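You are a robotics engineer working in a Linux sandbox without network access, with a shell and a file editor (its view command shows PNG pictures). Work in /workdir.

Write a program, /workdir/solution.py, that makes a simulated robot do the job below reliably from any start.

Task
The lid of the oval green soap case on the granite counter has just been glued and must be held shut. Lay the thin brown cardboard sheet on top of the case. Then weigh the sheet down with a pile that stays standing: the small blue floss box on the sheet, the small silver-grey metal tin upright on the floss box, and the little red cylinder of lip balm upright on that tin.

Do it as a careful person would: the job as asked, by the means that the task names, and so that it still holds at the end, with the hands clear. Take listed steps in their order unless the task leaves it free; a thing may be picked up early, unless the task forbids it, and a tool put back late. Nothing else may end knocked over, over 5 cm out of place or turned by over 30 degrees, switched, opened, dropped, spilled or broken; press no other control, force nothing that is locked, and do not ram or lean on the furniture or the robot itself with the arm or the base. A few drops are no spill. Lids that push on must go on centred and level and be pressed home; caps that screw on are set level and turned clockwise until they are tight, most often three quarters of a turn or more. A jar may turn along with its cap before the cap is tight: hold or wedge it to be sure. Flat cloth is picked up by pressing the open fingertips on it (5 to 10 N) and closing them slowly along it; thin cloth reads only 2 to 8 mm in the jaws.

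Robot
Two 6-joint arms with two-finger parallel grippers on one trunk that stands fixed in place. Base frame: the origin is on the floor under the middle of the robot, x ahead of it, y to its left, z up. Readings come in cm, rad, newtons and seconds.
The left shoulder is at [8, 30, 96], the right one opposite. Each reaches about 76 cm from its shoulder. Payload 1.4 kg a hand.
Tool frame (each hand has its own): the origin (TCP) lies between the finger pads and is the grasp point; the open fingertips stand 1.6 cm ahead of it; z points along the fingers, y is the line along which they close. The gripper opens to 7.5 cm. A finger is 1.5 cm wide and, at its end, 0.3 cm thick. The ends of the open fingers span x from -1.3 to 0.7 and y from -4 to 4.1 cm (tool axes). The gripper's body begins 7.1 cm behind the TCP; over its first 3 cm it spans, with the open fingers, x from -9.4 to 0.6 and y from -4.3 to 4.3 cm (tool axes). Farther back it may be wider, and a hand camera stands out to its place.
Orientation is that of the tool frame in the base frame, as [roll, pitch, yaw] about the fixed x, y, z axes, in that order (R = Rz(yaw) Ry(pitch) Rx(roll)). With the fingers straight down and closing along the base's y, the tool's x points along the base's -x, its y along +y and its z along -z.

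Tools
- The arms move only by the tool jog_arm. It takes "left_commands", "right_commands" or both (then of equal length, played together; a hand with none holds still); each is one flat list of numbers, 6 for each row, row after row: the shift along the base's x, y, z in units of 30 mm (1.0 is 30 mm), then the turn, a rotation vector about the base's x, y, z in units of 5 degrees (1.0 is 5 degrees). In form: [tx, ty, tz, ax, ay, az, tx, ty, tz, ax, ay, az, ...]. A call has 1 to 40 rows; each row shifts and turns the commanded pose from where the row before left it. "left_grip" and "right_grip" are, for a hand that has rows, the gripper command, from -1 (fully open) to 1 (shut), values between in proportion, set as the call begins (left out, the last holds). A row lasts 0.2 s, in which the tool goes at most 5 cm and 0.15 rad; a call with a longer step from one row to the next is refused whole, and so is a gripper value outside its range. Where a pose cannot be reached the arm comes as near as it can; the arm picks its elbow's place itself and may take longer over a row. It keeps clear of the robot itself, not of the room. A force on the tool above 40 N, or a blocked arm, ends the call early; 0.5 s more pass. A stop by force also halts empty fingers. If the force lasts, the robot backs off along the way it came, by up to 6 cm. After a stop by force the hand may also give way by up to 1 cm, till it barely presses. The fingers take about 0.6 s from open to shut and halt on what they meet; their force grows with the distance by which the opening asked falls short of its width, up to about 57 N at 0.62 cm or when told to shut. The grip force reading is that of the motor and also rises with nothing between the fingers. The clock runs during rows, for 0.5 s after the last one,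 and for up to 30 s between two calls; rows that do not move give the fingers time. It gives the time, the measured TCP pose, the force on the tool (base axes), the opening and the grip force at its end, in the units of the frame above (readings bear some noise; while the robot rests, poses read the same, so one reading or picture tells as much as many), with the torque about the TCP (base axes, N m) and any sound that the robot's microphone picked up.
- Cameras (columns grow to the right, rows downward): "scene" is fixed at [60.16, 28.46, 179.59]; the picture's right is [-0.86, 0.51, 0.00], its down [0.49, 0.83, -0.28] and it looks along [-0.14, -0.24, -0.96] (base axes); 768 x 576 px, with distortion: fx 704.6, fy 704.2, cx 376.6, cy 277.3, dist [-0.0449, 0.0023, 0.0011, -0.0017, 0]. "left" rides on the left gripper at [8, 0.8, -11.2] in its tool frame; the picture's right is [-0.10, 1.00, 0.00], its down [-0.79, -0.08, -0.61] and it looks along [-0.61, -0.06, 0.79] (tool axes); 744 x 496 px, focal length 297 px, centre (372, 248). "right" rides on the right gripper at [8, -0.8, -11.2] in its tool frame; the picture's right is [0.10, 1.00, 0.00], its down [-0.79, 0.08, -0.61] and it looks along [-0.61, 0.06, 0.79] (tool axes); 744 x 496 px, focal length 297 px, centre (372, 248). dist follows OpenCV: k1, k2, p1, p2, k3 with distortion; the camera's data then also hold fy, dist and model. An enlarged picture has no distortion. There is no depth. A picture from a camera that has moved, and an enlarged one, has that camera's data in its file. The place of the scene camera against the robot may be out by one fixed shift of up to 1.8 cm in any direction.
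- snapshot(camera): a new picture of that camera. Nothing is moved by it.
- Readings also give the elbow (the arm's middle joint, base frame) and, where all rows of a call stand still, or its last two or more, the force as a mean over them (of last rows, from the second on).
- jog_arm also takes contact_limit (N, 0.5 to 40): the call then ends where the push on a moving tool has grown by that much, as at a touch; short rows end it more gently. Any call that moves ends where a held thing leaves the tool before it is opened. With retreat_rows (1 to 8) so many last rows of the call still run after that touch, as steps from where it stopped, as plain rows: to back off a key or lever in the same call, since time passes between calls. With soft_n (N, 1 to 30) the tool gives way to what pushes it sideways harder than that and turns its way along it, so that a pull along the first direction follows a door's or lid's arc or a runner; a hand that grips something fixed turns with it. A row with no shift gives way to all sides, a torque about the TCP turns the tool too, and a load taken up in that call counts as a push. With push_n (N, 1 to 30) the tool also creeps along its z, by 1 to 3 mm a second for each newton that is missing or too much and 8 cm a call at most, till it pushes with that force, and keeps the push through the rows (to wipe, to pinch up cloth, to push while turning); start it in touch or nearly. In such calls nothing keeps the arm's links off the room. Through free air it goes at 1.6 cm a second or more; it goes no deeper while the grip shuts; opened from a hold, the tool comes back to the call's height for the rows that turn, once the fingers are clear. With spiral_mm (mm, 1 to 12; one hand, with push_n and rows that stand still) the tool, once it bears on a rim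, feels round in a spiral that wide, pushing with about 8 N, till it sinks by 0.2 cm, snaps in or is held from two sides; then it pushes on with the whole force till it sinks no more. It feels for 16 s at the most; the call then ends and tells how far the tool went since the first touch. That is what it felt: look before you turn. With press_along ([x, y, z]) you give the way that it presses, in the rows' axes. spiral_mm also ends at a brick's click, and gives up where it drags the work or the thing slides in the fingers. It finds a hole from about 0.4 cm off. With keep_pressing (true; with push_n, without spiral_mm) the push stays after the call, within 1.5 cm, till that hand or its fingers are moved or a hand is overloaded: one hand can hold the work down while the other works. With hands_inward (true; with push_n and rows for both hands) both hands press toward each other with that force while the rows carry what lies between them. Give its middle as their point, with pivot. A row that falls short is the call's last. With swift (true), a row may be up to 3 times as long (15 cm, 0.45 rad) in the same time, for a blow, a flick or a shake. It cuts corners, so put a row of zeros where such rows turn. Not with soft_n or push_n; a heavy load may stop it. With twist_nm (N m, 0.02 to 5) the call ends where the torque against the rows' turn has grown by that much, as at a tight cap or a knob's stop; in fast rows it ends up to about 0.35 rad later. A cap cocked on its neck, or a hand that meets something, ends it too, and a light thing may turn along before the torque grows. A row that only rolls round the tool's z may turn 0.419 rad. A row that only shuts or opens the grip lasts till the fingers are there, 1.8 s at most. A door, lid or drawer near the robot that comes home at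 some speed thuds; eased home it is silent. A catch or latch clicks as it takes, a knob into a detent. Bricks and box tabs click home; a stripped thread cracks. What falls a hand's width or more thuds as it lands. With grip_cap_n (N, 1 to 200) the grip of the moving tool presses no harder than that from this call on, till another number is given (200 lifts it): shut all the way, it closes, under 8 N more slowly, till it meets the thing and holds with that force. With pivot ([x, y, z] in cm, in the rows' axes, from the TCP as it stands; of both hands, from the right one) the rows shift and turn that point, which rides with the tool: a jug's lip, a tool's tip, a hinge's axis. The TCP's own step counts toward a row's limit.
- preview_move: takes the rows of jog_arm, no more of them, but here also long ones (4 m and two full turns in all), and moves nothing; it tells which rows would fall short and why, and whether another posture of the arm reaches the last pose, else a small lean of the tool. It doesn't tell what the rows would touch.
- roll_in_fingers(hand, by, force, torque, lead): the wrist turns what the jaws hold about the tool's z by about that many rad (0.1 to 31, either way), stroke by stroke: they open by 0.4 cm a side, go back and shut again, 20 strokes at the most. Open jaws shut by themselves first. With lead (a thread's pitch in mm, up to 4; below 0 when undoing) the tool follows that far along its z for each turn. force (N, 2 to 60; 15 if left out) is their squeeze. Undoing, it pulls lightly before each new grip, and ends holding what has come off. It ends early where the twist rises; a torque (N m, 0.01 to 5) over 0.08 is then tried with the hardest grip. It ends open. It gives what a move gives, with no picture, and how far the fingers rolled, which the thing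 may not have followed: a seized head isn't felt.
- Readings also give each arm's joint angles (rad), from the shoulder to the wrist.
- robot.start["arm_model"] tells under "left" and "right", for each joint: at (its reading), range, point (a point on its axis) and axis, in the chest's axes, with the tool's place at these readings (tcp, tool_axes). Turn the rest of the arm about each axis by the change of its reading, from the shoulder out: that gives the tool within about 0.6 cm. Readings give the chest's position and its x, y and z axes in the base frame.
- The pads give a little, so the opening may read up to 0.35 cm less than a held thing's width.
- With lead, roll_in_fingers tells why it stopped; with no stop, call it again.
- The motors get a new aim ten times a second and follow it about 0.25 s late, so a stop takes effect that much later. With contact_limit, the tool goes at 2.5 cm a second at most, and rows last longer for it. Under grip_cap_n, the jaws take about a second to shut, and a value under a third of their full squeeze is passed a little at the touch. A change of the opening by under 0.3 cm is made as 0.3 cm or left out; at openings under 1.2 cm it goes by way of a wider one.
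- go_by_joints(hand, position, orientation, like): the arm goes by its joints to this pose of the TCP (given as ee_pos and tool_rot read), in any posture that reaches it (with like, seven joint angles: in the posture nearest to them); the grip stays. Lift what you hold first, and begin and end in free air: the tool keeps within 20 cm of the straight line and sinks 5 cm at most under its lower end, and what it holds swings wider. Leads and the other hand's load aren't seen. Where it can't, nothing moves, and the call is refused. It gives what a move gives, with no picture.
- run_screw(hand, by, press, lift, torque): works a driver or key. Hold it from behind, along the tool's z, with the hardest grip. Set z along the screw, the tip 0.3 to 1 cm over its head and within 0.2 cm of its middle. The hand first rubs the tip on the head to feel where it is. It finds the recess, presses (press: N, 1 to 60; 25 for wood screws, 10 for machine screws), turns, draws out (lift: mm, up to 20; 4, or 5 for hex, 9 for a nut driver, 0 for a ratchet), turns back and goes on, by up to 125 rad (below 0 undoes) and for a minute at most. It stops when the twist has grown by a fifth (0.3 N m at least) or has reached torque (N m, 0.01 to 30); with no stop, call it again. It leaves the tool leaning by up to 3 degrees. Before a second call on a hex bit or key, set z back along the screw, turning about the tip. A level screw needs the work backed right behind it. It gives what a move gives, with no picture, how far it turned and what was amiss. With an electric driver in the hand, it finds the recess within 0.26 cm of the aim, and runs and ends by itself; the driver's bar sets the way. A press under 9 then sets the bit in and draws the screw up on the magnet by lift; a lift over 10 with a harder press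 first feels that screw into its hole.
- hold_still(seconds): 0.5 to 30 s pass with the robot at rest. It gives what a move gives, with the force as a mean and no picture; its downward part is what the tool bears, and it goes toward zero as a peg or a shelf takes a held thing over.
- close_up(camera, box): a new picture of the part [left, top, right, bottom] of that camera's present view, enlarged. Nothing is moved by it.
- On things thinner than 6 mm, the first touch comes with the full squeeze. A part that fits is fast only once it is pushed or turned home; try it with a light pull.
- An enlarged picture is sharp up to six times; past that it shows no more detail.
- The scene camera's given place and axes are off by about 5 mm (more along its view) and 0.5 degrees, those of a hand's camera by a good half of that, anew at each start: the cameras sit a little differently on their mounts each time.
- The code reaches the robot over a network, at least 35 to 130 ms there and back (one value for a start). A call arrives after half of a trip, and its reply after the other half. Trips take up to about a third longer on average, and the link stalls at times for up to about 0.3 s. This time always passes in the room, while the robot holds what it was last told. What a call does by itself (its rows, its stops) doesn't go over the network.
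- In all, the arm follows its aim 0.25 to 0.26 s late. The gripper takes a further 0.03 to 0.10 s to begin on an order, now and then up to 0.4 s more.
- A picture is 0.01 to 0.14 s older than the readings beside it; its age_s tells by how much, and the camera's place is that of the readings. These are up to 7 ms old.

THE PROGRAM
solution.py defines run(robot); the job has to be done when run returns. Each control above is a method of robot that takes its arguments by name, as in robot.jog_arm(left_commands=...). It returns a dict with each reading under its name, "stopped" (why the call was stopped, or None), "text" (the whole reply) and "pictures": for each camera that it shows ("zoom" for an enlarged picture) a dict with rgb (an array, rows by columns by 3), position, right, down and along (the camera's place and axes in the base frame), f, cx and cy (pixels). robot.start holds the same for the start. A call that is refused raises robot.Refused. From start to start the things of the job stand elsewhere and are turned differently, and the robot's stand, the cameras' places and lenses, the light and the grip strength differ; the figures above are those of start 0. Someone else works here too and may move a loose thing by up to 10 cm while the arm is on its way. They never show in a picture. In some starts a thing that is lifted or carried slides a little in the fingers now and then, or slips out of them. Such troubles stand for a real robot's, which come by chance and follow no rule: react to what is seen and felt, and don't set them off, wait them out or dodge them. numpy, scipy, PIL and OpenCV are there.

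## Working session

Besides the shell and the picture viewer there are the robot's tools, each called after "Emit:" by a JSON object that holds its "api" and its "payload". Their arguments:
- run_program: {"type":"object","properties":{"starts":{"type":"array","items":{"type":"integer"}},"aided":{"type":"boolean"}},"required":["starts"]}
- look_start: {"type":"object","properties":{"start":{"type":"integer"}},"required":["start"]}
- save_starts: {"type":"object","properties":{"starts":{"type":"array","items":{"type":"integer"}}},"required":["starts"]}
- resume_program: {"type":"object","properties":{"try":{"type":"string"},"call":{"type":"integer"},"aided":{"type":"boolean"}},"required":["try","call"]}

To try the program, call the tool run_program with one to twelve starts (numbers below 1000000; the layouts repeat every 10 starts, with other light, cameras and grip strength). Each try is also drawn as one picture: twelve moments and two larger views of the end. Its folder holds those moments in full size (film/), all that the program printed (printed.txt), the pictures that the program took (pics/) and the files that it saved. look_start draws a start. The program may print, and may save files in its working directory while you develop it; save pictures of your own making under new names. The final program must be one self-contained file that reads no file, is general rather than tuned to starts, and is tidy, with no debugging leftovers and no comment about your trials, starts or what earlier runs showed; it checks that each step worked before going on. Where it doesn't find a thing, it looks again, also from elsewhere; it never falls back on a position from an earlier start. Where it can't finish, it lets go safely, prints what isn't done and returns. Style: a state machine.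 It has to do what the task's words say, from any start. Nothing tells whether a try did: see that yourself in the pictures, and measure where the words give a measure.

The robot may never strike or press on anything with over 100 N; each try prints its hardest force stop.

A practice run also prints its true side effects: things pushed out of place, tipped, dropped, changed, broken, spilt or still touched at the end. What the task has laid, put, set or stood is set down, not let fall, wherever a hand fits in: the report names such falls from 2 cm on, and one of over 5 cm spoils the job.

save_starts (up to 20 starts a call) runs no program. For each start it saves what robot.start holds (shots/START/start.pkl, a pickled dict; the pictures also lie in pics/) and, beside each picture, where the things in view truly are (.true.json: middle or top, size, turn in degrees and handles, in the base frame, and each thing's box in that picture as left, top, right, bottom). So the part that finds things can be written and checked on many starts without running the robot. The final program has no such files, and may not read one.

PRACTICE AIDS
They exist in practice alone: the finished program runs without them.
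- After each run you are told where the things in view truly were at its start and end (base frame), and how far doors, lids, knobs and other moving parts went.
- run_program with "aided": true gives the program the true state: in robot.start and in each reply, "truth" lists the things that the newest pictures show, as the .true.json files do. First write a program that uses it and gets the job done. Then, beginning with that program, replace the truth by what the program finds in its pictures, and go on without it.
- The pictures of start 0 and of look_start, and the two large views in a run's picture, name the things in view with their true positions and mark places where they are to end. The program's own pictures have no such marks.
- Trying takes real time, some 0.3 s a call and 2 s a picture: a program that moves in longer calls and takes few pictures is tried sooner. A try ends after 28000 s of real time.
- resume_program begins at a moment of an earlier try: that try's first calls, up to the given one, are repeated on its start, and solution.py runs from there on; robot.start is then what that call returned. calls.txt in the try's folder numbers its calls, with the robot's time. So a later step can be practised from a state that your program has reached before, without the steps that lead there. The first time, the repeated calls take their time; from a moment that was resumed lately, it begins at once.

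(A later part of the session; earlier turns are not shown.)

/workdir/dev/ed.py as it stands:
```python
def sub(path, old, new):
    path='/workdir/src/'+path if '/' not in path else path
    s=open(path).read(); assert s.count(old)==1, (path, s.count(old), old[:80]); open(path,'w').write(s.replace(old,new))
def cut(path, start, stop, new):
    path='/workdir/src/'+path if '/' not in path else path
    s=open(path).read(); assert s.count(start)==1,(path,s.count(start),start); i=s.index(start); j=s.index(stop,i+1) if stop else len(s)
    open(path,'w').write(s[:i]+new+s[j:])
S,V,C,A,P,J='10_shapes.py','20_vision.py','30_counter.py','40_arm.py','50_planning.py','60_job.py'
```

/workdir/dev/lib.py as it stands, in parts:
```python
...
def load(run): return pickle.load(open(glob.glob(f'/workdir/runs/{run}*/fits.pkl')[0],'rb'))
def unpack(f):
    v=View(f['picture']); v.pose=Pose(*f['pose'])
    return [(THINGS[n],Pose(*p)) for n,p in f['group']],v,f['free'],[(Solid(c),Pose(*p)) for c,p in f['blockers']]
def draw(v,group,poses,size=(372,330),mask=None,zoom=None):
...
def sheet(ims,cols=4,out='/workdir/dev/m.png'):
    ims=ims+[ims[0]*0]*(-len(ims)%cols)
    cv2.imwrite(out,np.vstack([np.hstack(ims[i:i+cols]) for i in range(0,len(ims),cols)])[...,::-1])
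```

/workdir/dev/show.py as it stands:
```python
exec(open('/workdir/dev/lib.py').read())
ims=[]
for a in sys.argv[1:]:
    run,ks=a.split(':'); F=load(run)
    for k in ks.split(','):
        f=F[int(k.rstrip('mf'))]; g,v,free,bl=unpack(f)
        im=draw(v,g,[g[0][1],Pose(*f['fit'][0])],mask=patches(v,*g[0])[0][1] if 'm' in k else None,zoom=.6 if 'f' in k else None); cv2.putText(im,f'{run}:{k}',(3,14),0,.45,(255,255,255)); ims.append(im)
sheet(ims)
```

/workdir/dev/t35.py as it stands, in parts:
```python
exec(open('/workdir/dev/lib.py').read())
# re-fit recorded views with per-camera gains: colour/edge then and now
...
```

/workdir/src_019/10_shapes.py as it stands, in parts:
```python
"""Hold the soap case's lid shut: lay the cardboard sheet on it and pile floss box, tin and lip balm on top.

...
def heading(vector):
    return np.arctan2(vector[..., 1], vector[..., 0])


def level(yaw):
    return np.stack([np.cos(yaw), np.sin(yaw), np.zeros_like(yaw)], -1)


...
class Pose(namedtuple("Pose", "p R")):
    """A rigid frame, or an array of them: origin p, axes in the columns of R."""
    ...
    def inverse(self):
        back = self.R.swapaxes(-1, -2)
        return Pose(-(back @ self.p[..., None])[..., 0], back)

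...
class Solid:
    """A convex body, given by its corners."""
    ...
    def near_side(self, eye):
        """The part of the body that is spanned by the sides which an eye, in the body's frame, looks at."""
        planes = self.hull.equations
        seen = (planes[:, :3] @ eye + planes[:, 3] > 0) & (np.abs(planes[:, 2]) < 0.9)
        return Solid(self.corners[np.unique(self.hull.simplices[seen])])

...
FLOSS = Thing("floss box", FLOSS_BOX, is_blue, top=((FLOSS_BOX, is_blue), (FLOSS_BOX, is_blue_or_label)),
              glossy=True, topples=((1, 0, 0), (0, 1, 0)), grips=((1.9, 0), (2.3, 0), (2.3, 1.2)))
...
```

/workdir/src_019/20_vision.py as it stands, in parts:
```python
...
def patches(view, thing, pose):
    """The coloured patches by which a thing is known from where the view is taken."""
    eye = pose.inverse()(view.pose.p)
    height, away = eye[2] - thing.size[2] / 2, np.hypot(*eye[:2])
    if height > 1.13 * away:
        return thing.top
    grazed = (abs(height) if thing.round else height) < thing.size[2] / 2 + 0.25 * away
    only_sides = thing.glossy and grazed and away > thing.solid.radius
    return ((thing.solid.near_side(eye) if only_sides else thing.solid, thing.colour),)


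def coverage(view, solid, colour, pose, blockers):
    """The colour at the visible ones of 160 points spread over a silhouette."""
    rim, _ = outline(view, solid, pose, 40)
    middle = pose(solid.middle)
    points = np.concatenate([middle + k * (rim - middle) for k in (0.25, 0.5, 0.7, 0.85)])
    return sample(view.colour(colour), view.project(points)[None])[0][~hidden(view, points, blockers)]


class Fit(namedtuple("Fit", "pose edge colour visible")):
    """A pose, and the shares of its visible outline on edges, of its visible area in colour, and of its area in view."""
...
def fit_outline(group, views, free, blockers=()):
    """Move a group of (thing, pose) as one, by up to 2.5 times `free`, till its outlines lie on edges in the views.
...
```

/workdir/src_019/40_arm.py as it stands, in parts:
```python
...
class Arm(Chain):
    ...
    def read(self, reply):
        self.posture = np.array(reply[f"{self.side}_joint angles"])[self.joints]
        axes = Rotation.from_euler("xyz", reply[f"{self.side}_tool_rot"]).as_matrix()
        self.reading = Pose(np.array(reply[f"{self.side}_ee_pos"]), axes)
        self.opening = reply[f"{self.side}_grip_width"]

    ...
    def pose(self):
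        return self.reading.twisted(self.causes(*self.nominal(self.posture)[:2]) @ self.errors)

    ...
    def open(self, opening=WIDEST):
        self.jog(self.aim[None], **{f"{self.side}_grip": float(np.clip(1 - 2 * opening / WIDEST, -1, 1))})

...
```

```bash
cd /workdir && python3 - <<'EOF'
exec(open('dev/ed.py').read())
cut(V, "    if height > 1.13 * away:", "def coverage", '''    grazed = (abs(height) if thing.round else height) < thing.size[2] / 2 + 0.25 * away
    if height > 1.13 * away or not (thing.round or grazed):
        return thing.top
    only_sides = thing.glossy and grazed and away > thing.solid.radius
    return ((thing.solid.near_side(eye) if only_sides else thing.solid, thing.colour),)


''')
EOF
cat > dev/t36.py <<'EOF'
exec(open('/workdir/dev/lib.py').read())
# refit the floss box in hand views where the patches have changed
rows=[]
for run in sys.argv[1:]:
    F=load(run)
    for k,f in enumerate(F):
        names=[n for n,_ in f['group']]
        if 'floss box' not in names or f['kind']!='hand' or f['fit'][3]<.2: continue
        g,v,free,bl=unpack(f); p=g[names.index('floss box')][1]
        eye=p.inverse()(v.pose.p); h,a=eye[2]-1.5,np.hypot(*eye[:2])
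        if h>1.13*a or h<1.5+.25*a: continue
        fit=fit_outline(g,[v],free,bl); old=Fit(Pose(*f['fit'][0]),*f['fit'][1:])
        d=np.linalg.norm(old.pose.p-fit.pose.p); rows.append((old.edge,fit.edge,old.colour,fit.colour,d,old.good,fit.good,old.gone,fit.gone))
        if d>.3 and fit.good or old.good and not fit.good or fit.gone or old.gone: print(run,k,f['state'],len(g),np.array(rows[-1][:5]),rows[-1][5:],'v%.2f'%fit.visible,'moved',(old.pose.p-g[0][1].p),(fit.pose.p-g[0][1].p))
r=np.array(rows,float); print(len(r),r.mean(0),np.median(r[:,4]))
EOF
(python3 dev/t36.py 019_start30{0,1,2,3,4} > /tmp/a.txt &  python3 dev/t36.py 019_start30{5,6,7,8,9} > /tmp/b.txt; wait); cat /tmp/a.txt /tmp/b.txt | sed 's/np.True_/T/g;s/np.False_/F/g;s/  */ /g' | cut -c1-170
```

```text
56 [0.88 0.89 0.8 0.89 0.02 0.93 0.96 0. 0. ] 0.012780058378454792
019_start305 453 carry 1 [1. 0.96 0.31 0.65 0.01] (F, True, T, F) v0.76 moved [ 0.06 -0.02 -0.05] [ 0.05 -0.02 -0.04]
019_start305 539 carry 1 [0.88 0.85 0.33 0.66 0.01] (F, True, T, F) v0.78 moved [ 0.01 -0.11 -0.08] [ 0.01 -0.12 -0.08]
019_start305 625 carry 1 [0.95 0.94 0.25 0.63 0.03] (F, True, T, F) v0.73 moved [ 0.01 -0. -0.03] [ 0. 0.01 -0.01]
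75 [0.91 0.91 0.7 0.83 0.02 0.96 1. 0.04 0. ] 0.013242603182441593
```

```bash
cd /workdir && awk '/floss box left merit -1.04/{f=1} f&&/^CARRY/{g=1} g{print} /tin left merit/{if(g)exit}' runs/019_start305/log.txt | sed 's/  */ /g;s/ 0\./ ./g;s/-0\./-./g' | cut -c1-140 | tail -48
```

```text
 fit#302 hand soap casex1 d[-.03 -.08 .01] r[ . . -.5] e0.88 c0.94 v0.25 BAD
 fit#304 hand tinx1 d[-.01 -. .07] r[0. . .] e0.56 c0.52 v1.00
 fit#306 hand lip balmx1 d[-.09 -.03 .12] r[0. . .] e1.00 c1.00 v0.50
 fit#308 hand cardboard sheetx1 d[ .06 -.14 -.07] r[ . . -.1] e0.96 c1.00 v0.94
 locate left ok doubt .09 d[-. -. -.01] r[0. . .]
 load#310 t=204 at [ 50.8 13.7 102. ] d[-. -. .] r0 e0.78 c1.00 tilt 8 w5.76 g14.5 
 fit#311 hand soap casex1 d[-.02 -.06 .14] r[ . . -1.3] e0.94 c1.00 v0.17 BAD
 fit#317 hand cardboard sheetx1 d[0.01 .01 .07] r[ . . -.] e0.91 c1.00 v1.00
 locate left -- doubt .10 d[0. . .] r[0. . .]
 load#319 t=208 at [55.4 7. 99.4] d[ .1 -. -. ] r0 e0.79 c1.00 tilt 5 w5.76 g15.5 
 fit#320 hand soap casex1 d[ . -.05 .17] r[ . . -1.3] e0.91 c1.00 v0.14 BAD
 fit#326 hand cardboard sheetx1 d[0. .04 .12] r[ . . -.] e0.91 c0.99 v0.99
 locate left ok doubt .11 d[-.01 .01 -.02] r[0. . .]
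 load#328 t=211 at [59.2 1.1 97.1] d[ . . -.] r0 e0.78 c1.00 tilt 1 w5.76 g15.0 
 fit#335 hand cardboard sheetx1 d[-.03 .02 .12] r[ . . -.1] e0.96 c0.99 v0.85
ALIGN call 161 t=211
 locate left ok doubt .10 d[-. .01 -.01] r[0. . .]
 load#337 t=211 at [59.2 1.1 97. ] d[ . . -.] r0 e0.78 c1.00 tilt 1 w5.76 g15.0 
 fit#344 hand cardboard sheetx1 d[-.03 .03 .12] r[ . . -.1] e0.97 c0.99 v0.85
 fit#346 hand cardboard sheetx2 d[-.05 .02 .14] r[0. . .] e0.92 c0.99 v0.85
 slide [-.41 .04 -2.19] [ .3 .5 -.3] got [-.82 .18 -2.83] [ .7 1.1 -.3] F[ 6 -3 0]
 slide [ .41 -.14 .65] [-.4 -.6 . ] got [ .61 -.13 1.19] [-.5 -.8 -.2] F[-5 3 -2]
 slide [-.2 -.02 -.55] [0.1 .2 .2] got [-.38 .04 -1.22] [0.4 .6 .2] F[ 6 -4 1]
 slide [ .18 -.06 .67] [-.3 -.4 . ] got [0.33 .02 .91] [-.4 -.7 .2] F[ 1 0 -1]
 locate left -- doubt .10 d[0. . .] r[0. . .]
 load#347 t=218 at [58.9 1.2 95.2] d[ . -. -.] r0 e0.80 c1.00 tilt 0 w5.76 g14.9 
 fit#348 hand soap casex1 d[ .24 -. .04] r[ . . -.3] e0.90 c1.00 v0.11 BAD
 fit#354 hand cardboard sheetx1 d[0.12 .25 .23] r[0. . .2] e0.93 c0.97 v0.79
 fit#356 hand cardboard sheetx2 d[0.09 .24 .26] r[0. . .] e0.88 c0.97 v0.79
SET_DOWN call 169 t=218
 slide [-.01 .13 -1.14] [ . .2 -.1] got [ .1 .06 -.86] [-.1 -.2 -.3] F[ 6 -4 1]
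 slide [-.07 .09 -.63] [0.1 .3 .1] got [-.13 .06 -.64] [0. .4 .2] F[ 5 -3 0]
 slide [ . . -.24] [ . . -.] got [ .01 -.02 -.18] [ . -. .] F[ 2 -1 -1]
 locate left ok doubt .09 d[-.03 -.02 -.01] r[0. . .]
 load#357 t=224 at [58.9 1.1 93.5] d[ . -. -.] r0 e0.80 c1.00 tilt 0 w5.76 g14.9 
 fit#358 hand soap casex1 d[0.04 .21 .33] r[ . . -.5] e0.69 c1.00 v0.17 BAD
 fit#364 hand cardboard sheetx1 d[0.11 .24 .16] r[0. . .2] e0.92 c0.80 v0.58
 fit#366 hand cardboard sheetx2 d[0.08 .22 .2 ] r[0. . .] e0.72 c0.84 v0.59
RELEASE call 174 t=224
 slide [-4.36 2.41 4.92] [0. . .] got [-4.41 2.33 4.65] [0.2 .3 .2] F[ 5 -3 0]
 locate left ok doubt .09 d[ .01 . -.01] r[0. . .]
SURVEY call 178 t=230
 fit#367 zoom lip balmx1 d[0. . .] r[0. . .] e0.99 c1.00 v1.00
 fit#368 zoom tinx1 d[-. -. .] r[0. . .] e0.72 c1.00 v1.00
 fit#369 zoom floss boxx1 d[-.92 .2 . ] r[0. . .9] e0.85 c0.71 v1.00
 fit#370 zoom floss boxx1 d[-.66 .29 . ] r[0. . .8] e0.46 c0.70 v1.00
PLAN call 183 t=236
 tin left merit -.29 yaw -50 pitch 50 spot [57.76 1.45 93.78] goal tilt 0 grip [0. . 4.2]
```

View /workdir/runs/019_start308/film.png

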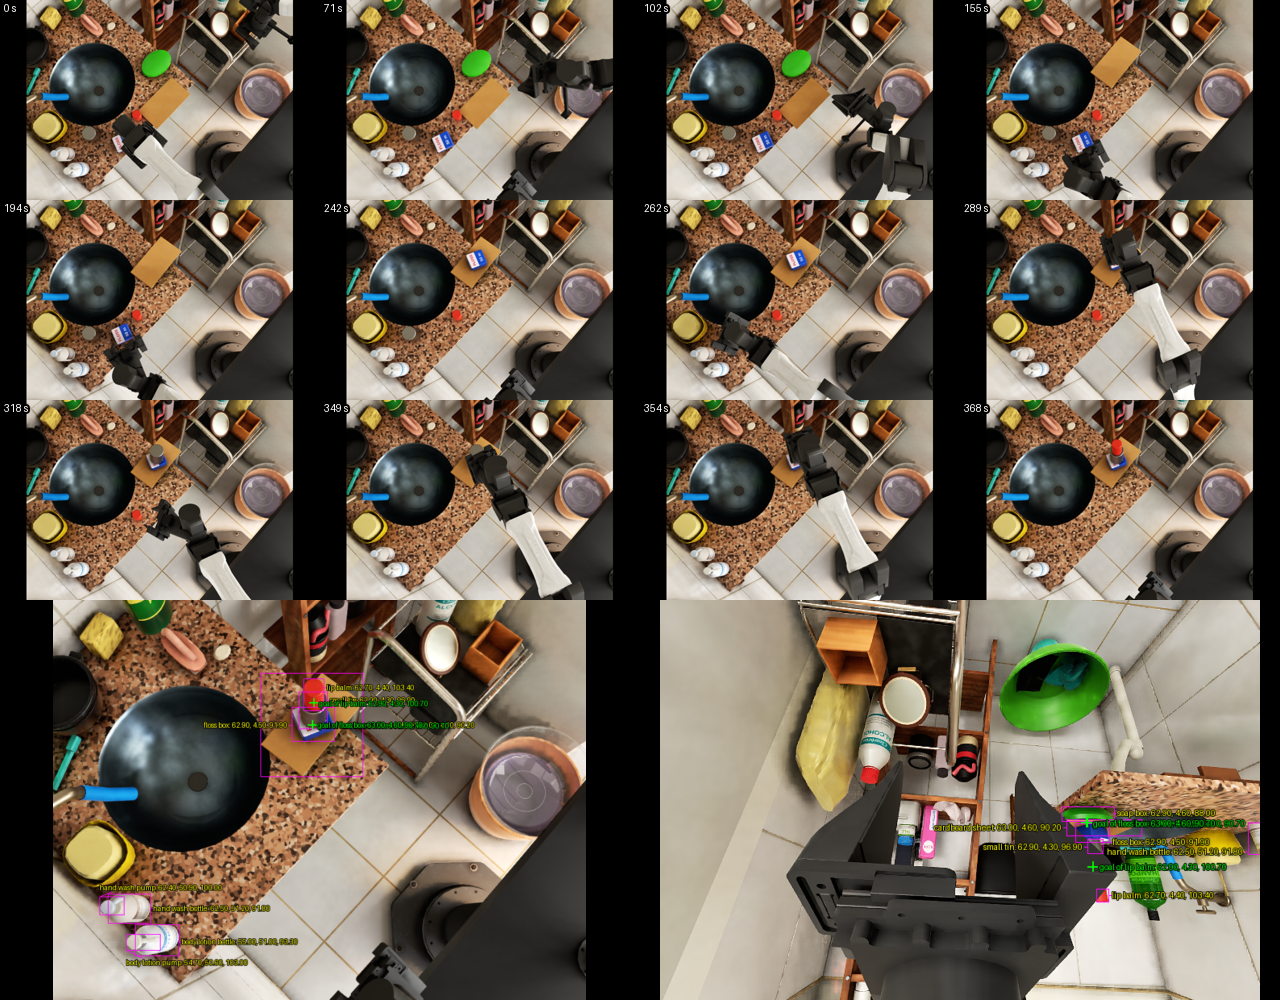

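```bash
cd /workdir && awk '/floss box left merit -1.04/{f=1} f{print} /^ALIGN/{if(f)exit}' runs/019_start305/log.txt | grep -E "floss|load#|^[A-Z]|slide|opening" | sed 's/  */ /g;s/ 0\./ ./g;s/-0\./-./g' | cut -c1-140
```

```text
 floss box left merit -1.04 yaw 78 pitch 45 spot [58.68 1.25 90.78] goal tilt 0 grip [0. . 2.3]
REACH call 119 t=158
 fit#237 hand floss boxx1 d[-.04 .14 -.01] r[ . . -.8] e0.95 c0.57 v1.00
 fit#248 hand floss boxx1 d[-.02 .03 .01] r[0. . .3] e0.87 c0.64 v1.00
 slide [ .42 2.05 -2.3 ] [-. .4 .5] got [ .56 2.03 -2.36] [0. .3 .6] F[ 0 -1 1]
 fit#259 hand floss boxx1 d[ .06 -.02 . ] r[0. . .] e0.93 c0.68 v1.00
 slide [ .61 2.53 -2.72] [ . .2 -. ] got [ .85 2.32 -2.67] [0.4 .2 .1] F[0 0 2]
 slide [-.24 .2 -.05] [-.3 -. -.1] got [-.25 .13 -.35] [-.5 .3 -.3] F[ 3 -1 -1]
 slide [0.01 .08 .3 ] [ .1 -.3 .1] got [-.28 .16 .34] [-. .2 .4] F[ 0 1 -2]
 slide [ .3 -.08 -.04] [ .2 -.6 -.3] got [ .38 -.15 -.09] [ .2 -.9 -.5] F[0 1 0]
GRASP call 133 t=178
 fit#270 hand floss boxx1 d[ .09 .81 -.38] r[ . . -.8] e0.73 c1.00 v1.00
 slide [ .12 .7 -.38] [ .1 .4 -.5] got [ .05 .49 -.48] [ .1 .5 -.2] F[-3 0 0]
 slide [0.06 .21 .1 ] [-. -.1 -.3] got [0.07 .27 .1 ] [ .2 .2 -.4] F[ 0 0 -2]
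 slide [0. . 2.] [0. . .] got [-.04 .03 1.96] [-. .4 -.1] F[ 0 0 -3]
 load#273 t=186 at [41.9 41.9 90.4] d[-. -. .] r0 e0.80 c1.00 tilt 0 w5.76 g15.7 
 opening 5.76
CARRY call 140 t=186
 load#274 t=190 at [39.3 38.4 95.8] d[-. -. .] r0 e0.78 c1.00 tilt 2 w5.76 g15.2 
 load#283 t=194 at [41.3 32. 98.5] d[-. -. .] r0 e0.79 c1.00 tilt 6 w5.76 g15.3 
 load#292 t=197 at [ 41.7 25.6 102.5] d[-.1 -. . ] r0 e0.76 c1.00 tilt 8 w5.76 g15.2 
 load#301 t=201 at [ 45.2 19.6 102.9] d[ . . -.] r0 e0.74 c1.00 tilt 9 w5.76 g15.2 
 load#310 t=204 at [ 50.8 13.7 102. ] d[-. -. .] r0 e0.78 c1.00 tilt 8 w5.76 g14.5 
 load#319 t=208 at [55.4 7. 99.4] d[ .1 -. -. ] r0 e0.79 c1.00 tilt 5 w5.76 g15.5 
 load#328 t=211 at [59.2 1.1 97.1] d[ . . -.] r0 e0.78 c1.00 tilt 1 w5.76 g15.0 
ALIGN call 161 t=211
```

```bash
cd /workdir && python3 dev/show.py 019_start305:259,270,270m,273,328,357,369
```

```text
(no output)
```

View /workdir/dev/m.png

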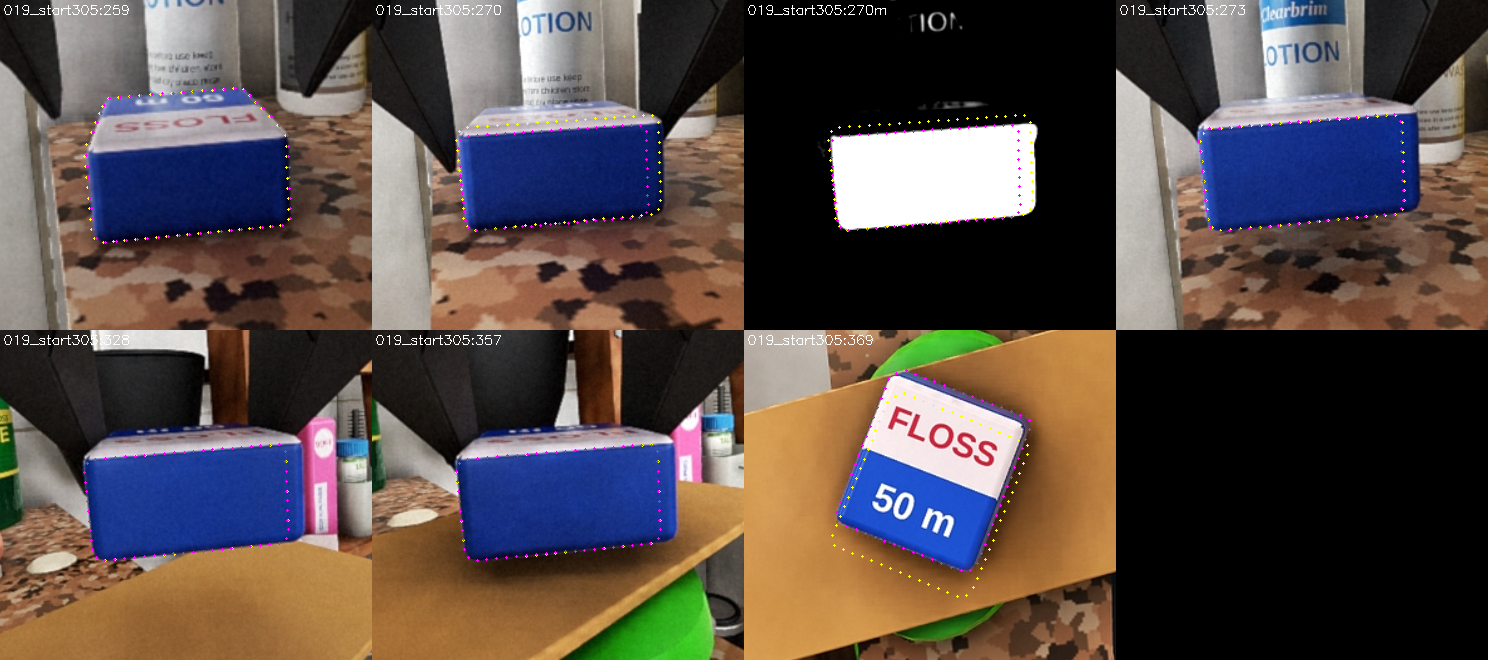

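```bash
cd /workdir && cat > dev/t37.py <<'EOF'
exec(open('/workdir/dev/lib.py').read())
# grazing views of the floss box just before the grasp: shift of the fit from the earlier (steeper) look, by model
_p=patches
def variant(tops):
    def patches(view,thing,pose):
        out=_p(view,thing,pose)
        if thing is FLOSS and len(out)==1 and out[0][0] is not thing.solid:
            c=out[0][0].corners
            return tuple((Solid(c[c[:,2]<2.9] if t==2.8 else np.c_[c[:,:2],np.minimum(c[:,2],t)]),is_blue) for t in tops)
        return out
    return patches
ims=[]
for run in sorted(glob.glob('/workdir/runs/01[6-9]_*')):
    F=load(run.split('/')[-1])
    for k,f in enumerate(F):
        if f['group'][0][0]!='floss box' or f['kind']!='hand' or f['state']!='grasp' or f['free'].shape[1]!=4 or f['fit'][3]<.3: continue
        g,v,free,bl=unpack(f)
        if np.linalg.norm(g[0][1].p-v.pose.p)>17 or len(_p(v,*g[0]))>1: continue
        ray=level(heading(g[0][1].p-v.pose.p)); line=''
        for tops in ((3,),(2.9,),(2.8,),(3,2.8)):
            patches=variant(tops); fit=fit_outline(g,[v],free,bl); d=fit.pose.p-g[0][1].p
            line+=' | %5.2f %5.2f e%.2f'%(d@ray,d[2],fit.edge)
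        patches=_p
        print(run[-3:],'%4d'%k,line); im=draw(v,g,[g[0][1]],size=(248,150)); cv2.putText(im,f'{run[-3:]}:{k}',(3,14),0,.45,(255,255,255)); ims.append(im)
sheet(ims[:30],cols=6)
EOF
python3 dev/t37.py
```

```text
200  219  |  0.37  0.14 e0.77 | -0.10  0.11 e0.90 | -0.19  0.11 e0.90 | -0.15  0.12 e0.76
201  338  | -0.10 -0.01 e0.79 | -0.21  0.08 e0.56 | -0.09 -0.02 e0.86 | -0.10 -0.01 e0.83
202  308  | -0.11  0.02 e0.66 | -0.12  0.03 e0.56 | -0.08  0.02 e0.69 | -0.08  0.02 e0.65
204  319  | -0.05  0.00 e0.91 | -0.18  0.07 e0.73 | -0.14  0.17 e0.61 | -0.07  0.01 e0.73
205  210  | -0.05 -0.02 e0.72 | -0.19  0.07 e0.61 | -0.04 -0.02 e0.73 | -0.04 -0.02 e0.72
206  328  | -0.09  0.03 e0.71 | -0.08 -0.09 e0.56 | -0.07  0.00 e0.56 | -0.08  0.01 e0.59
207  322  | -0.06  0.04 e0.69 | -0.11  0.07 e0.59 | -0.06  0.03 e0.75 | -0.06  0.04 e0.71
208  190  | -0.14 -0.00 e0.66 | -0.21  0.03 e0.59 | -0.07 -0.04 e0.64 | -0.08 -0.03 e0.60
203  213  | -0.89 -0.05 e0.71 | -0.70  0.12 e0.81 | -0.80  0.12 e0.89 | -0.79  0.12 e0.76
210  207  | -0.13 -0.01 e0.88 | -0.30  0.03 e0.79 | -0.28  0.03 e0.56 | -0.11  0.02 e0.76
214  468  |  0.00  0.03 e0.74 | -0.13  0.10 e0.62 |  0.00  0.03 e0.76 |  0.00  0.03 e0.74
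210  207  | -0.08 -0.01 e0.74 | -0.33  0.01 e0.79 | -0.47  0.02 e0.61 | -0.09 -0.00 e0.70
213  211  | -0.27  0.15 e0.77 | -0.67  0.13 e0.83 | -0.76  0.13 e0.91 | -0.76  0.14 e0.74
213  282  | -0.18  0.03 e0.92 | -0.15  0.14 e0.88 | -0.07  0.21 e0.85 | -0.07  0.22 e0.70
215  208  | -0.07  0.01 e0.67 | -0.16  0.05 e0.55 | -0.05 -0.01 e0.64 | -0.06  0.00 e0.66
300  255  | -0.09  0.05 e0.98 | -0.10  0.14 e0.92 | -0.10  0.15 e0.92 | -0.11  0.07 e0.64
301  217  |  0.62 -0.22 e0.58 |  0.43 -0.13 e0.58 |  0.18 -0.00 e0.60 |  0.73 -0.27 e0.61
301  337  | -0.05 -0.04 e0.79 | -0.08 -0.03 e0.60 | -0.04 -0.04 e0.80 | -0.05 -0.04 e0.79
302  323  | -0.21 -0.09 e0.92 | -0.20  0.01 e0.92 | -0.21  0.04 e0.91 | -0.24 -0.03 e0.68
303  221  | -0.96 -0.06 e0.78 | -0.84  0.09 e0.86 | -0.94  0.09 e0.93 | -0.93  0.09 e0.78
304  210  | -0.08  0.05 e0.81 | -0.20  0.10 e0.66 | -0.18  0.20 e0.48 | -0.10  0.06 e0.67
305  270  |  0.80 -0.38 e0.73 |  0.42 -0.22 e0.74 | -0.07 -0.03 e0.81 | -0.08 -0.03 e0.62
306  320  | -0.12  0.04 e0.65 | -0.09 -0.11 e0.55 | -0.08 -0.01 e0.63 | -0.08 -0.00 e0.59
307  331  | -0.04 -0.01 e0.76 | -0.10  0.03 e0.59 | -0.04 -0.02 e0.76 | -0.04 -0.01 e0.76
308  191  | -0.07  0.02 e0.64 | -0.17  0.08 e0.61 | -0.05 -0.01 e0.61 | -0.05  0.00 e0.63
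308  262  | -0.07 -0.11 e0.75 | -0.06 -0.01 e0.76 | -0.06  0.02 e0.68 | -0.08 -0.01 e0.58
309  343  |  0.07  0.09 e0.80 | -0.14  0.11 e0.90 | -0.20  0.12 e0.82 | -0.00  0.11 e0.64
```

View /workdir/dev/m.png

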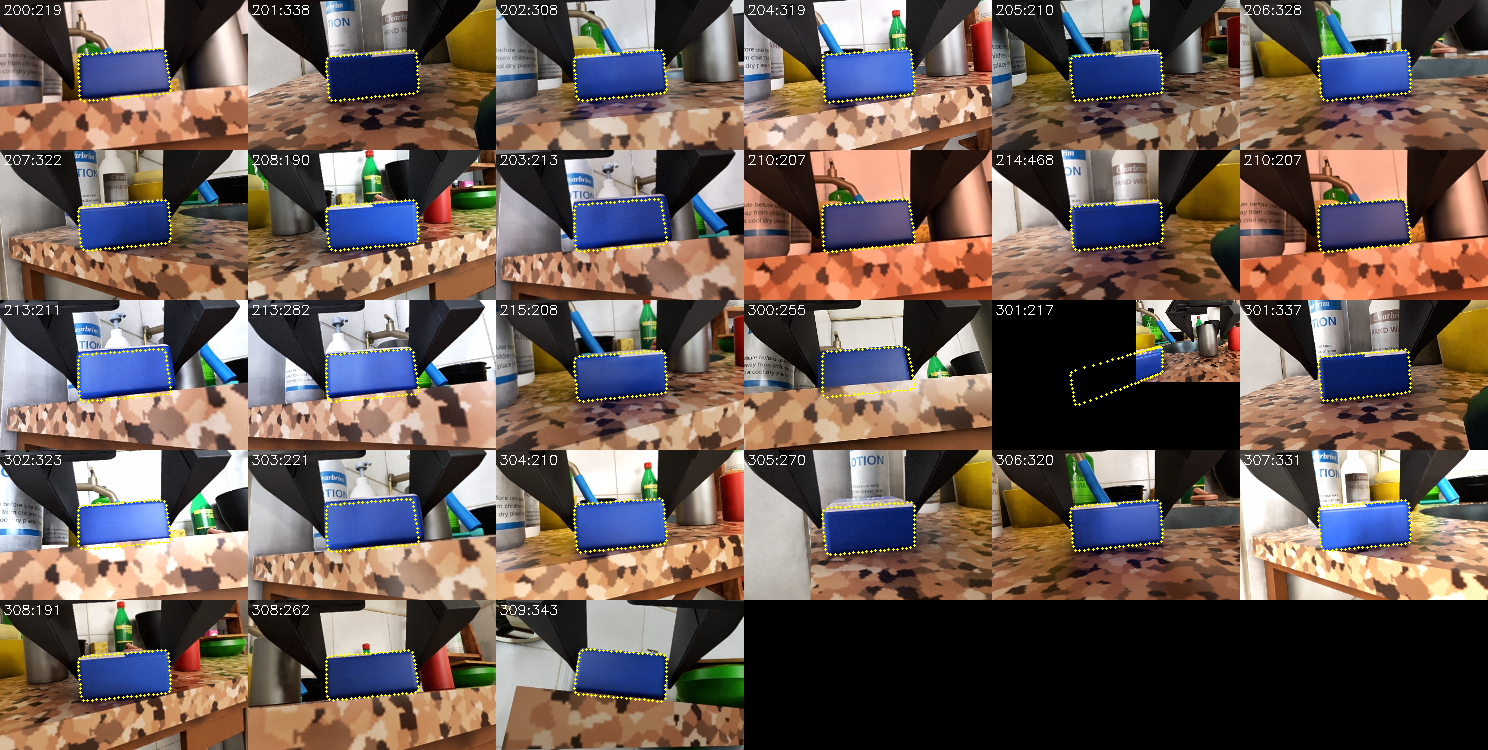

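```bash
cd /workdir && cat > dev/t38.py <<'EOF'
exec(open('/workdir/dev/lib.py').read())
import re
for run in sorted(glob.glob('/workdir/runs/01[6-9]_*')):
    F=load(run.split('/')[-1]); L=open(run+'/log.txt').read(); out=''
    for m in re.finditer(r'load#(\d+) .* w([\d.]+) g.*\n  opening',L):
        f=F[int(m.group(1))]
        if f['group'][0][0]!='floss box': continue
        R=f['group'][0][1][1]; right=f['pose'][1][:,0]; model=[5.8,6.2][np.abs(right@R[:,:2]).argmax()]
        z=[(k,round(g['fit'][1],2)) for k,g in enumerate(F[:int(m.group(1))]) if g['kind']=='zoom' and g['group'][0][0]=='floss box'][-2:]
        out+=f" model {model} read {m.group(2)} {'WRONG' if abs(model-float(m.group(2)))>.25 else ''} {[(k,float(e)) for k,e in z]}"
    print(run[-3:],out)
EOF
python3 dev/t38.py
```

```text
200  model 5.8 read 5.75  [(181, 0.96), (182, 0.57)]
201  model 6.2 read 6.16  [(300, 0.9), (301, 0.66)]
202  model 6.2 read 6.16  [(270, 0.99), (271, 0.5)]
203 
204  model 5.8 read 5.76  [(281, 0.69), (282, 0.55)]
205  model 6.2 read 6.16  [(172, 0.89), (173, 0.44)]
206  model 6.2 read 6.16  [(290, 0.93), (291, 0.47)]
207  model 6.2 read 6.16  [(284, 0.8), (285, 0.46)]
208  model 6.2 read 6.17  [(152, 0.89), (153, 0.44)]
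209  model 6.2 read 6.16  [(177, 0.99), (178, 0.5)]
203  model 5.8 read 5.77  [(175, 0.85), (176, 0.48)]
210  model 5.8 read 5.77  [(169, 0.61), (170, 0.56)]
214  model 6.2 read 6.18  [(428, 0.79), (429, 0.51)]
210  model 5.8 read 5.77  [(169, 0.61), (170, 0.55)]
213  model 5.8 read 5.76  [(173, 0.95), (174, 0.51)] model 5.8 read 5.76  [(238, 0.99), (239, 0.62)]
215  model 6.2 read 6.15  [(170, 0.94), (171, 0.48)]
300  model 5.8 read 5.76  [(217, 0.78), (218, 0.69)]
301  model 6.2 read 6.15  [(299, 0.78), (300, 0.68)]
302  model 6.2 read 6.2  [(285, 0.96), (286, 0.45)]
303  model 5.8 read 5.76  [(183, 0.8), (184, 0.35)]
304  model 5.8 read 5.75  [(172, 0.78), (173, 0.47)]
305  model 5.8 read 5.76  [(226, 0.76), (227, 0.44)]
306  model 6.2 read 6.15  [(282, 0.92), (283, 0.56)]
307  model 6.2 read 6.16  [(293, 0.89), (294, 0.44)]
308  model 6.2 read 6.16  [(153, 0.98), (154, 0.46)] model 6.2 read 6.19  [(218, 0.95), (219, 0.44)]
309  model 6.2 read 6.17  [(177, 0.97), (178, 0.49)] model 5.8 read 5.76  [(299, 0.89), (300, 0.51)]
```

```bash
cd /workdir && awk '/floss box left merit/{f=1} f{print} /^CARRY/{if(f)exit}' runs/019_start303/log.txt | grep -E "floss|load#|^[A-Z]|slide|opening|locate" | sed 's/  */ /g;s/ 0\./ ./g;s/-0\./-./g' | cut -c1-140; python3 dev/show.py 019_start303:190,201,212,221,221f 2>&1 | tail -1
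```

```text
 floss box left merit -.91 yaw 41 pitch 65 spot [66.84 .08 89.56] goal tilt 0 grip [0. . 2.3]
REACH call 108 t=162
 locate left ok doubt .33 d[-. .15 .02] r[-. -. -.]
 fit#188 hand floss boxx1 d[ .05 -.01 -.02] r[ . . -.2] e0.89 c0.69 v0.99
 locate left ok doubt .23 d[ .02 -.02 -.01] r[-. -. -.]
 fit#199 hand floss boxx1 d[ .31 .31 -.16] r[ . . -.7] e0.56 c1.00 v1.00
 slide [ 2.38 2.24 -1.57] [ .1 .1 -.7] got [ 2.3 2.34 -1.7 ] [ .2 .2 -. ] F[-4 0 1]
 locate left ok doubt .17 d[-. -.04 -.02] r[-. . .]
 fit#210 hand floss boxx1 d[0.31 .41 .14] r[ . . -.] e0.78 c1.00 v1.00
 slide [ 3.08 2.62 -1.42] [-.1 -. -.6] got [ 3.14 2.57 -1.41] [-.1 .1 -.5] F[-4 -1 1]
GRASP call 119 t=181
 locate left -- doubt .16 d[0. . .] r[0. . .]
 fit#221 hand floss boxx1 d[-.71 -.65 -.06] r[0. . 1.] e0.78 c1.00 v1.00
 slide [-.7 -.58 -.14] [-. . 1.2] got [-.67 -.49 -.41] [0. .5 .8] F[ 2 0 -1]
 slide [-.04 -.09 .27] [-.1 -.5 .4] got [-.08 -.14 .21] [-.1 -.4 .6] F[ 2 0 -2]
 slide [0. . 2.] [0. . .] got [ .18 -.08 2.06] [ . -.6 -.2] F[ 0 2 -2]
 locate left ok doubt .15 d[ . .03 -.02] r[-. . .]
 load#230 t=191 at [46. 37.2 89.4] d[ .3 .3 -.1] r3 e0.80 c1.00 tilt 3 w5.76 g15.5 
 opening 5.76
CARRY call 126 t=191
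```

```bash
cd /workdir && python3 dev/show.py 019_start303:199,199m,210,210m,221,221m,230,230m
```

```text
(no output)
```

View /workdir/dev/m.png

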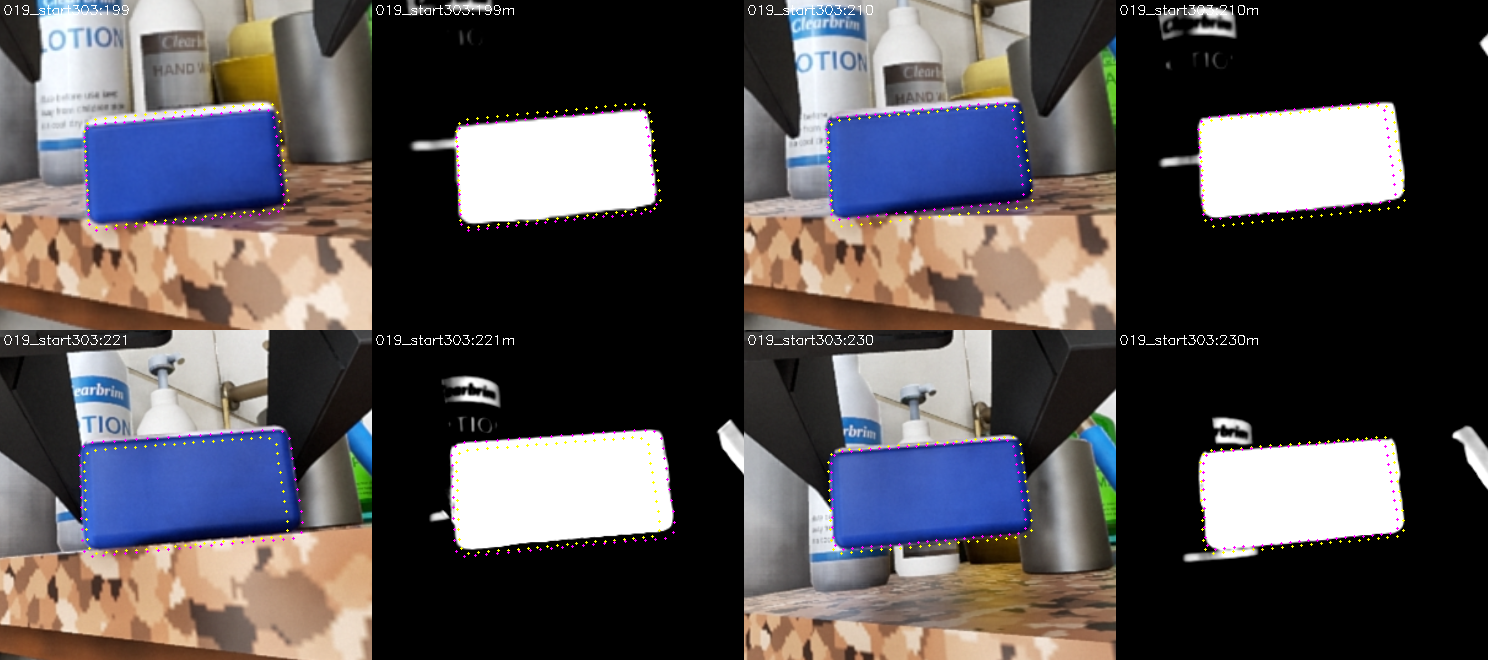

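```bash
cd /workdir && cat > dev/t37.py <<'EOF'
exec(open('/workdir/dev/lib.py').read())
# grazing views of the resting floss box: error of the fit against the last overhead close-up, by model
_p=patches
def variant(tops):
    def patches(view,thing,pose):
        out=_p(view,thing,pose)
        if thing is FLOSS and len(out)==1 and out[0][0] is not thing.solid:
            c=out[0][0].corners
            return tuple((Solid(c[c[:,2]<t]),col) for t,col in tops)
        return out
    return patches
VAR=(((4,is_blue),),((2.9,is_blue),),((4,is_blue),(2.9,is_blue)),((2.9,is_blue),(4,is_blue_or_label)))
rows=[]
for run in sorted(glob.glob('/workdir/runs/01[6-9]_*'))[int(sys.argv[1])::2]:
    F=load(run.split('/')[-1]); ref=None
    for k,f in enumerate(F):
        if f['group'][0][0]!='floss box': continue
        if f['kind']=='zoom' and F[k-1]['kind']=='zoom' and F[k-1]['group'][0][0]=='floss box':
            b=max(f,F[k-1],key=lambda f:f['fit'][1]); ref=Pose(*b['fit'][0]) if b['fit'][1]>.55 else None
        if ref is None or f['kind']!='hand' or f['state'] not in('grasp','reach') or f['free'].shape[1]!=4 or f['fit'][3]<.6 or f['fit'][1]<.4: continue
        g,v,free,bl=unpack(f)
        if np.linalg.norm(ref.p-v.pose.p)>24 or len(_p(v,FLOSS,ref))>1 or np.linalg.norm(ref.p-g[0][1].p)>1.5: continue
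        row=[]
        for tops in VAR:
            patches=variant(tops); fit=fit_outline([(FLOSS,ref)],[v],free,bl); row.append((np.linalg.norm(fit.pose.p-ref.p),fit.edge,fit.colour))
        patches=_p; rows.append(row)
pickle.dump(rows,open(f'/tmp/r{sys.argv[1]}.pkl','wb'))
EOF
(python3 dev/t37.py 0 & python3 dev/t37.py 1; wait); python3 -c "
import pickle,numpy as np
r=np.array(pickle.load(open('/tmp/r0.pkl','rb'))+pickle.load(open('/tmp/r1.pkl','rb'))); print(len(r))
for k in range(4): print(k,'err',np.percentile(r[:,k,0],[50,75,90,97,100]).round(2),'edge',np.percentile(r[:,k,1],[0,10,50,90]).round(2),'col',r[:,k,2].min().round(2))"; cat dev/t23.py
```

```text
78
0 err [0.21 0.31 0.57 0.96 1.06] edge [0.57 0.63 0.74 0.9 ] col 0.61
1 err [0.21 0.26 0.43 0.58 0.72] edge [0.41 0.58 0.69 0.93] col 0.62
2 err [0.2  0.24 0.36 0.49 0.71] edge [0.57 0.61 0.71 0.78] col 0.54
3 err [0.19 0.22 0.29 0.54 0.72] edge [0.57 0.62 0.71 0.85] col 0.73
exec(open('/workdir/dev/lib.py').read())
# in-hand tracker benchmark on recorded aided runs: args run:thing ...
TN={'tin':'small tin'}
def true(f,n):
    for t in f['truth'] or []:
        if t['name']==TN.get(n,n): return t
ims=[]
for a in sys.argv[1:]:
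  run,name=a.split(':'); F=load(run); seen=set(); out=[]; cnt=0
  for k,f in enumerate(F):
    n=f['group'][0][0]
    if not n.startswith(name): continue
    th=THINGS[n]
    if f['kind']=='zoom' and true(f,n) and f['fit'][1]>.5 and true(f,n)['foot_top_z'][0]<86.1: zoom=Pose(*f['fit'][0]); off=zoom(th.solid.middle)-true(f,n)['centre']
    if f['kind']!='hand' or f['free'].shape[1]<5 or id(f['picture']) in seen or not true(f,n): continue
    seen.add(id(f['picture'])); g,v,free,bl=unpack(f); tool=[p for so,p in bl if so.corners.shape==RAIL.corners.shape and np.allclose(so.corners,RAIL.corners)][0]; t=true(f,n); tc=np.array(t['centre'])+off
    if f['state']=='grasp':
        P=standing((0,0,0),heading(g[0][1].R[:,0])); seat=tool.inverse()@P.shifted(tc-P(th.solid.middle)); seat=seat.shifted((0,-seat(th.solid.middle)[1],0)); out.append('\n   ' if out else ''); cnt=0
    cnt+=1
    if cnt>12: continue
    t0=time.time(); before=tool@seat; fit=fit_load(v,th,tool,seat,bl)
    if fit.good: seat=tool.inverse()@fit.pose
    e=fit.pose(th.solid.middle)-tc
    out.append(f"{'#%d '%k if cnt==1 else ''}{e[2]:.1f} {np.hypot(*e[:2]):.1f} {np.degrees(fit.pose.tilt):.0f}/{t['tilt']}{'' if fit.edge>.55 else ' e%.2f'%fit.edge}|")
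    if (abs(e[2])>.5 or np.hypot(*e[:2])>.7 or abs(np.degrees(fit.pose.tilt)-t['tilt'])>8 or not fit.good) and len(ims)<12:
        im=draw(v,g,[before,fit.pose]); cv2.putText(im,f'{run}:{k}',(3,14),0,.45,(255,255,255)); ims.append(im)
  print(a,''.join(out).replace('0.','.').replace(' 0s',''))
if ims: sheet(ims)
```

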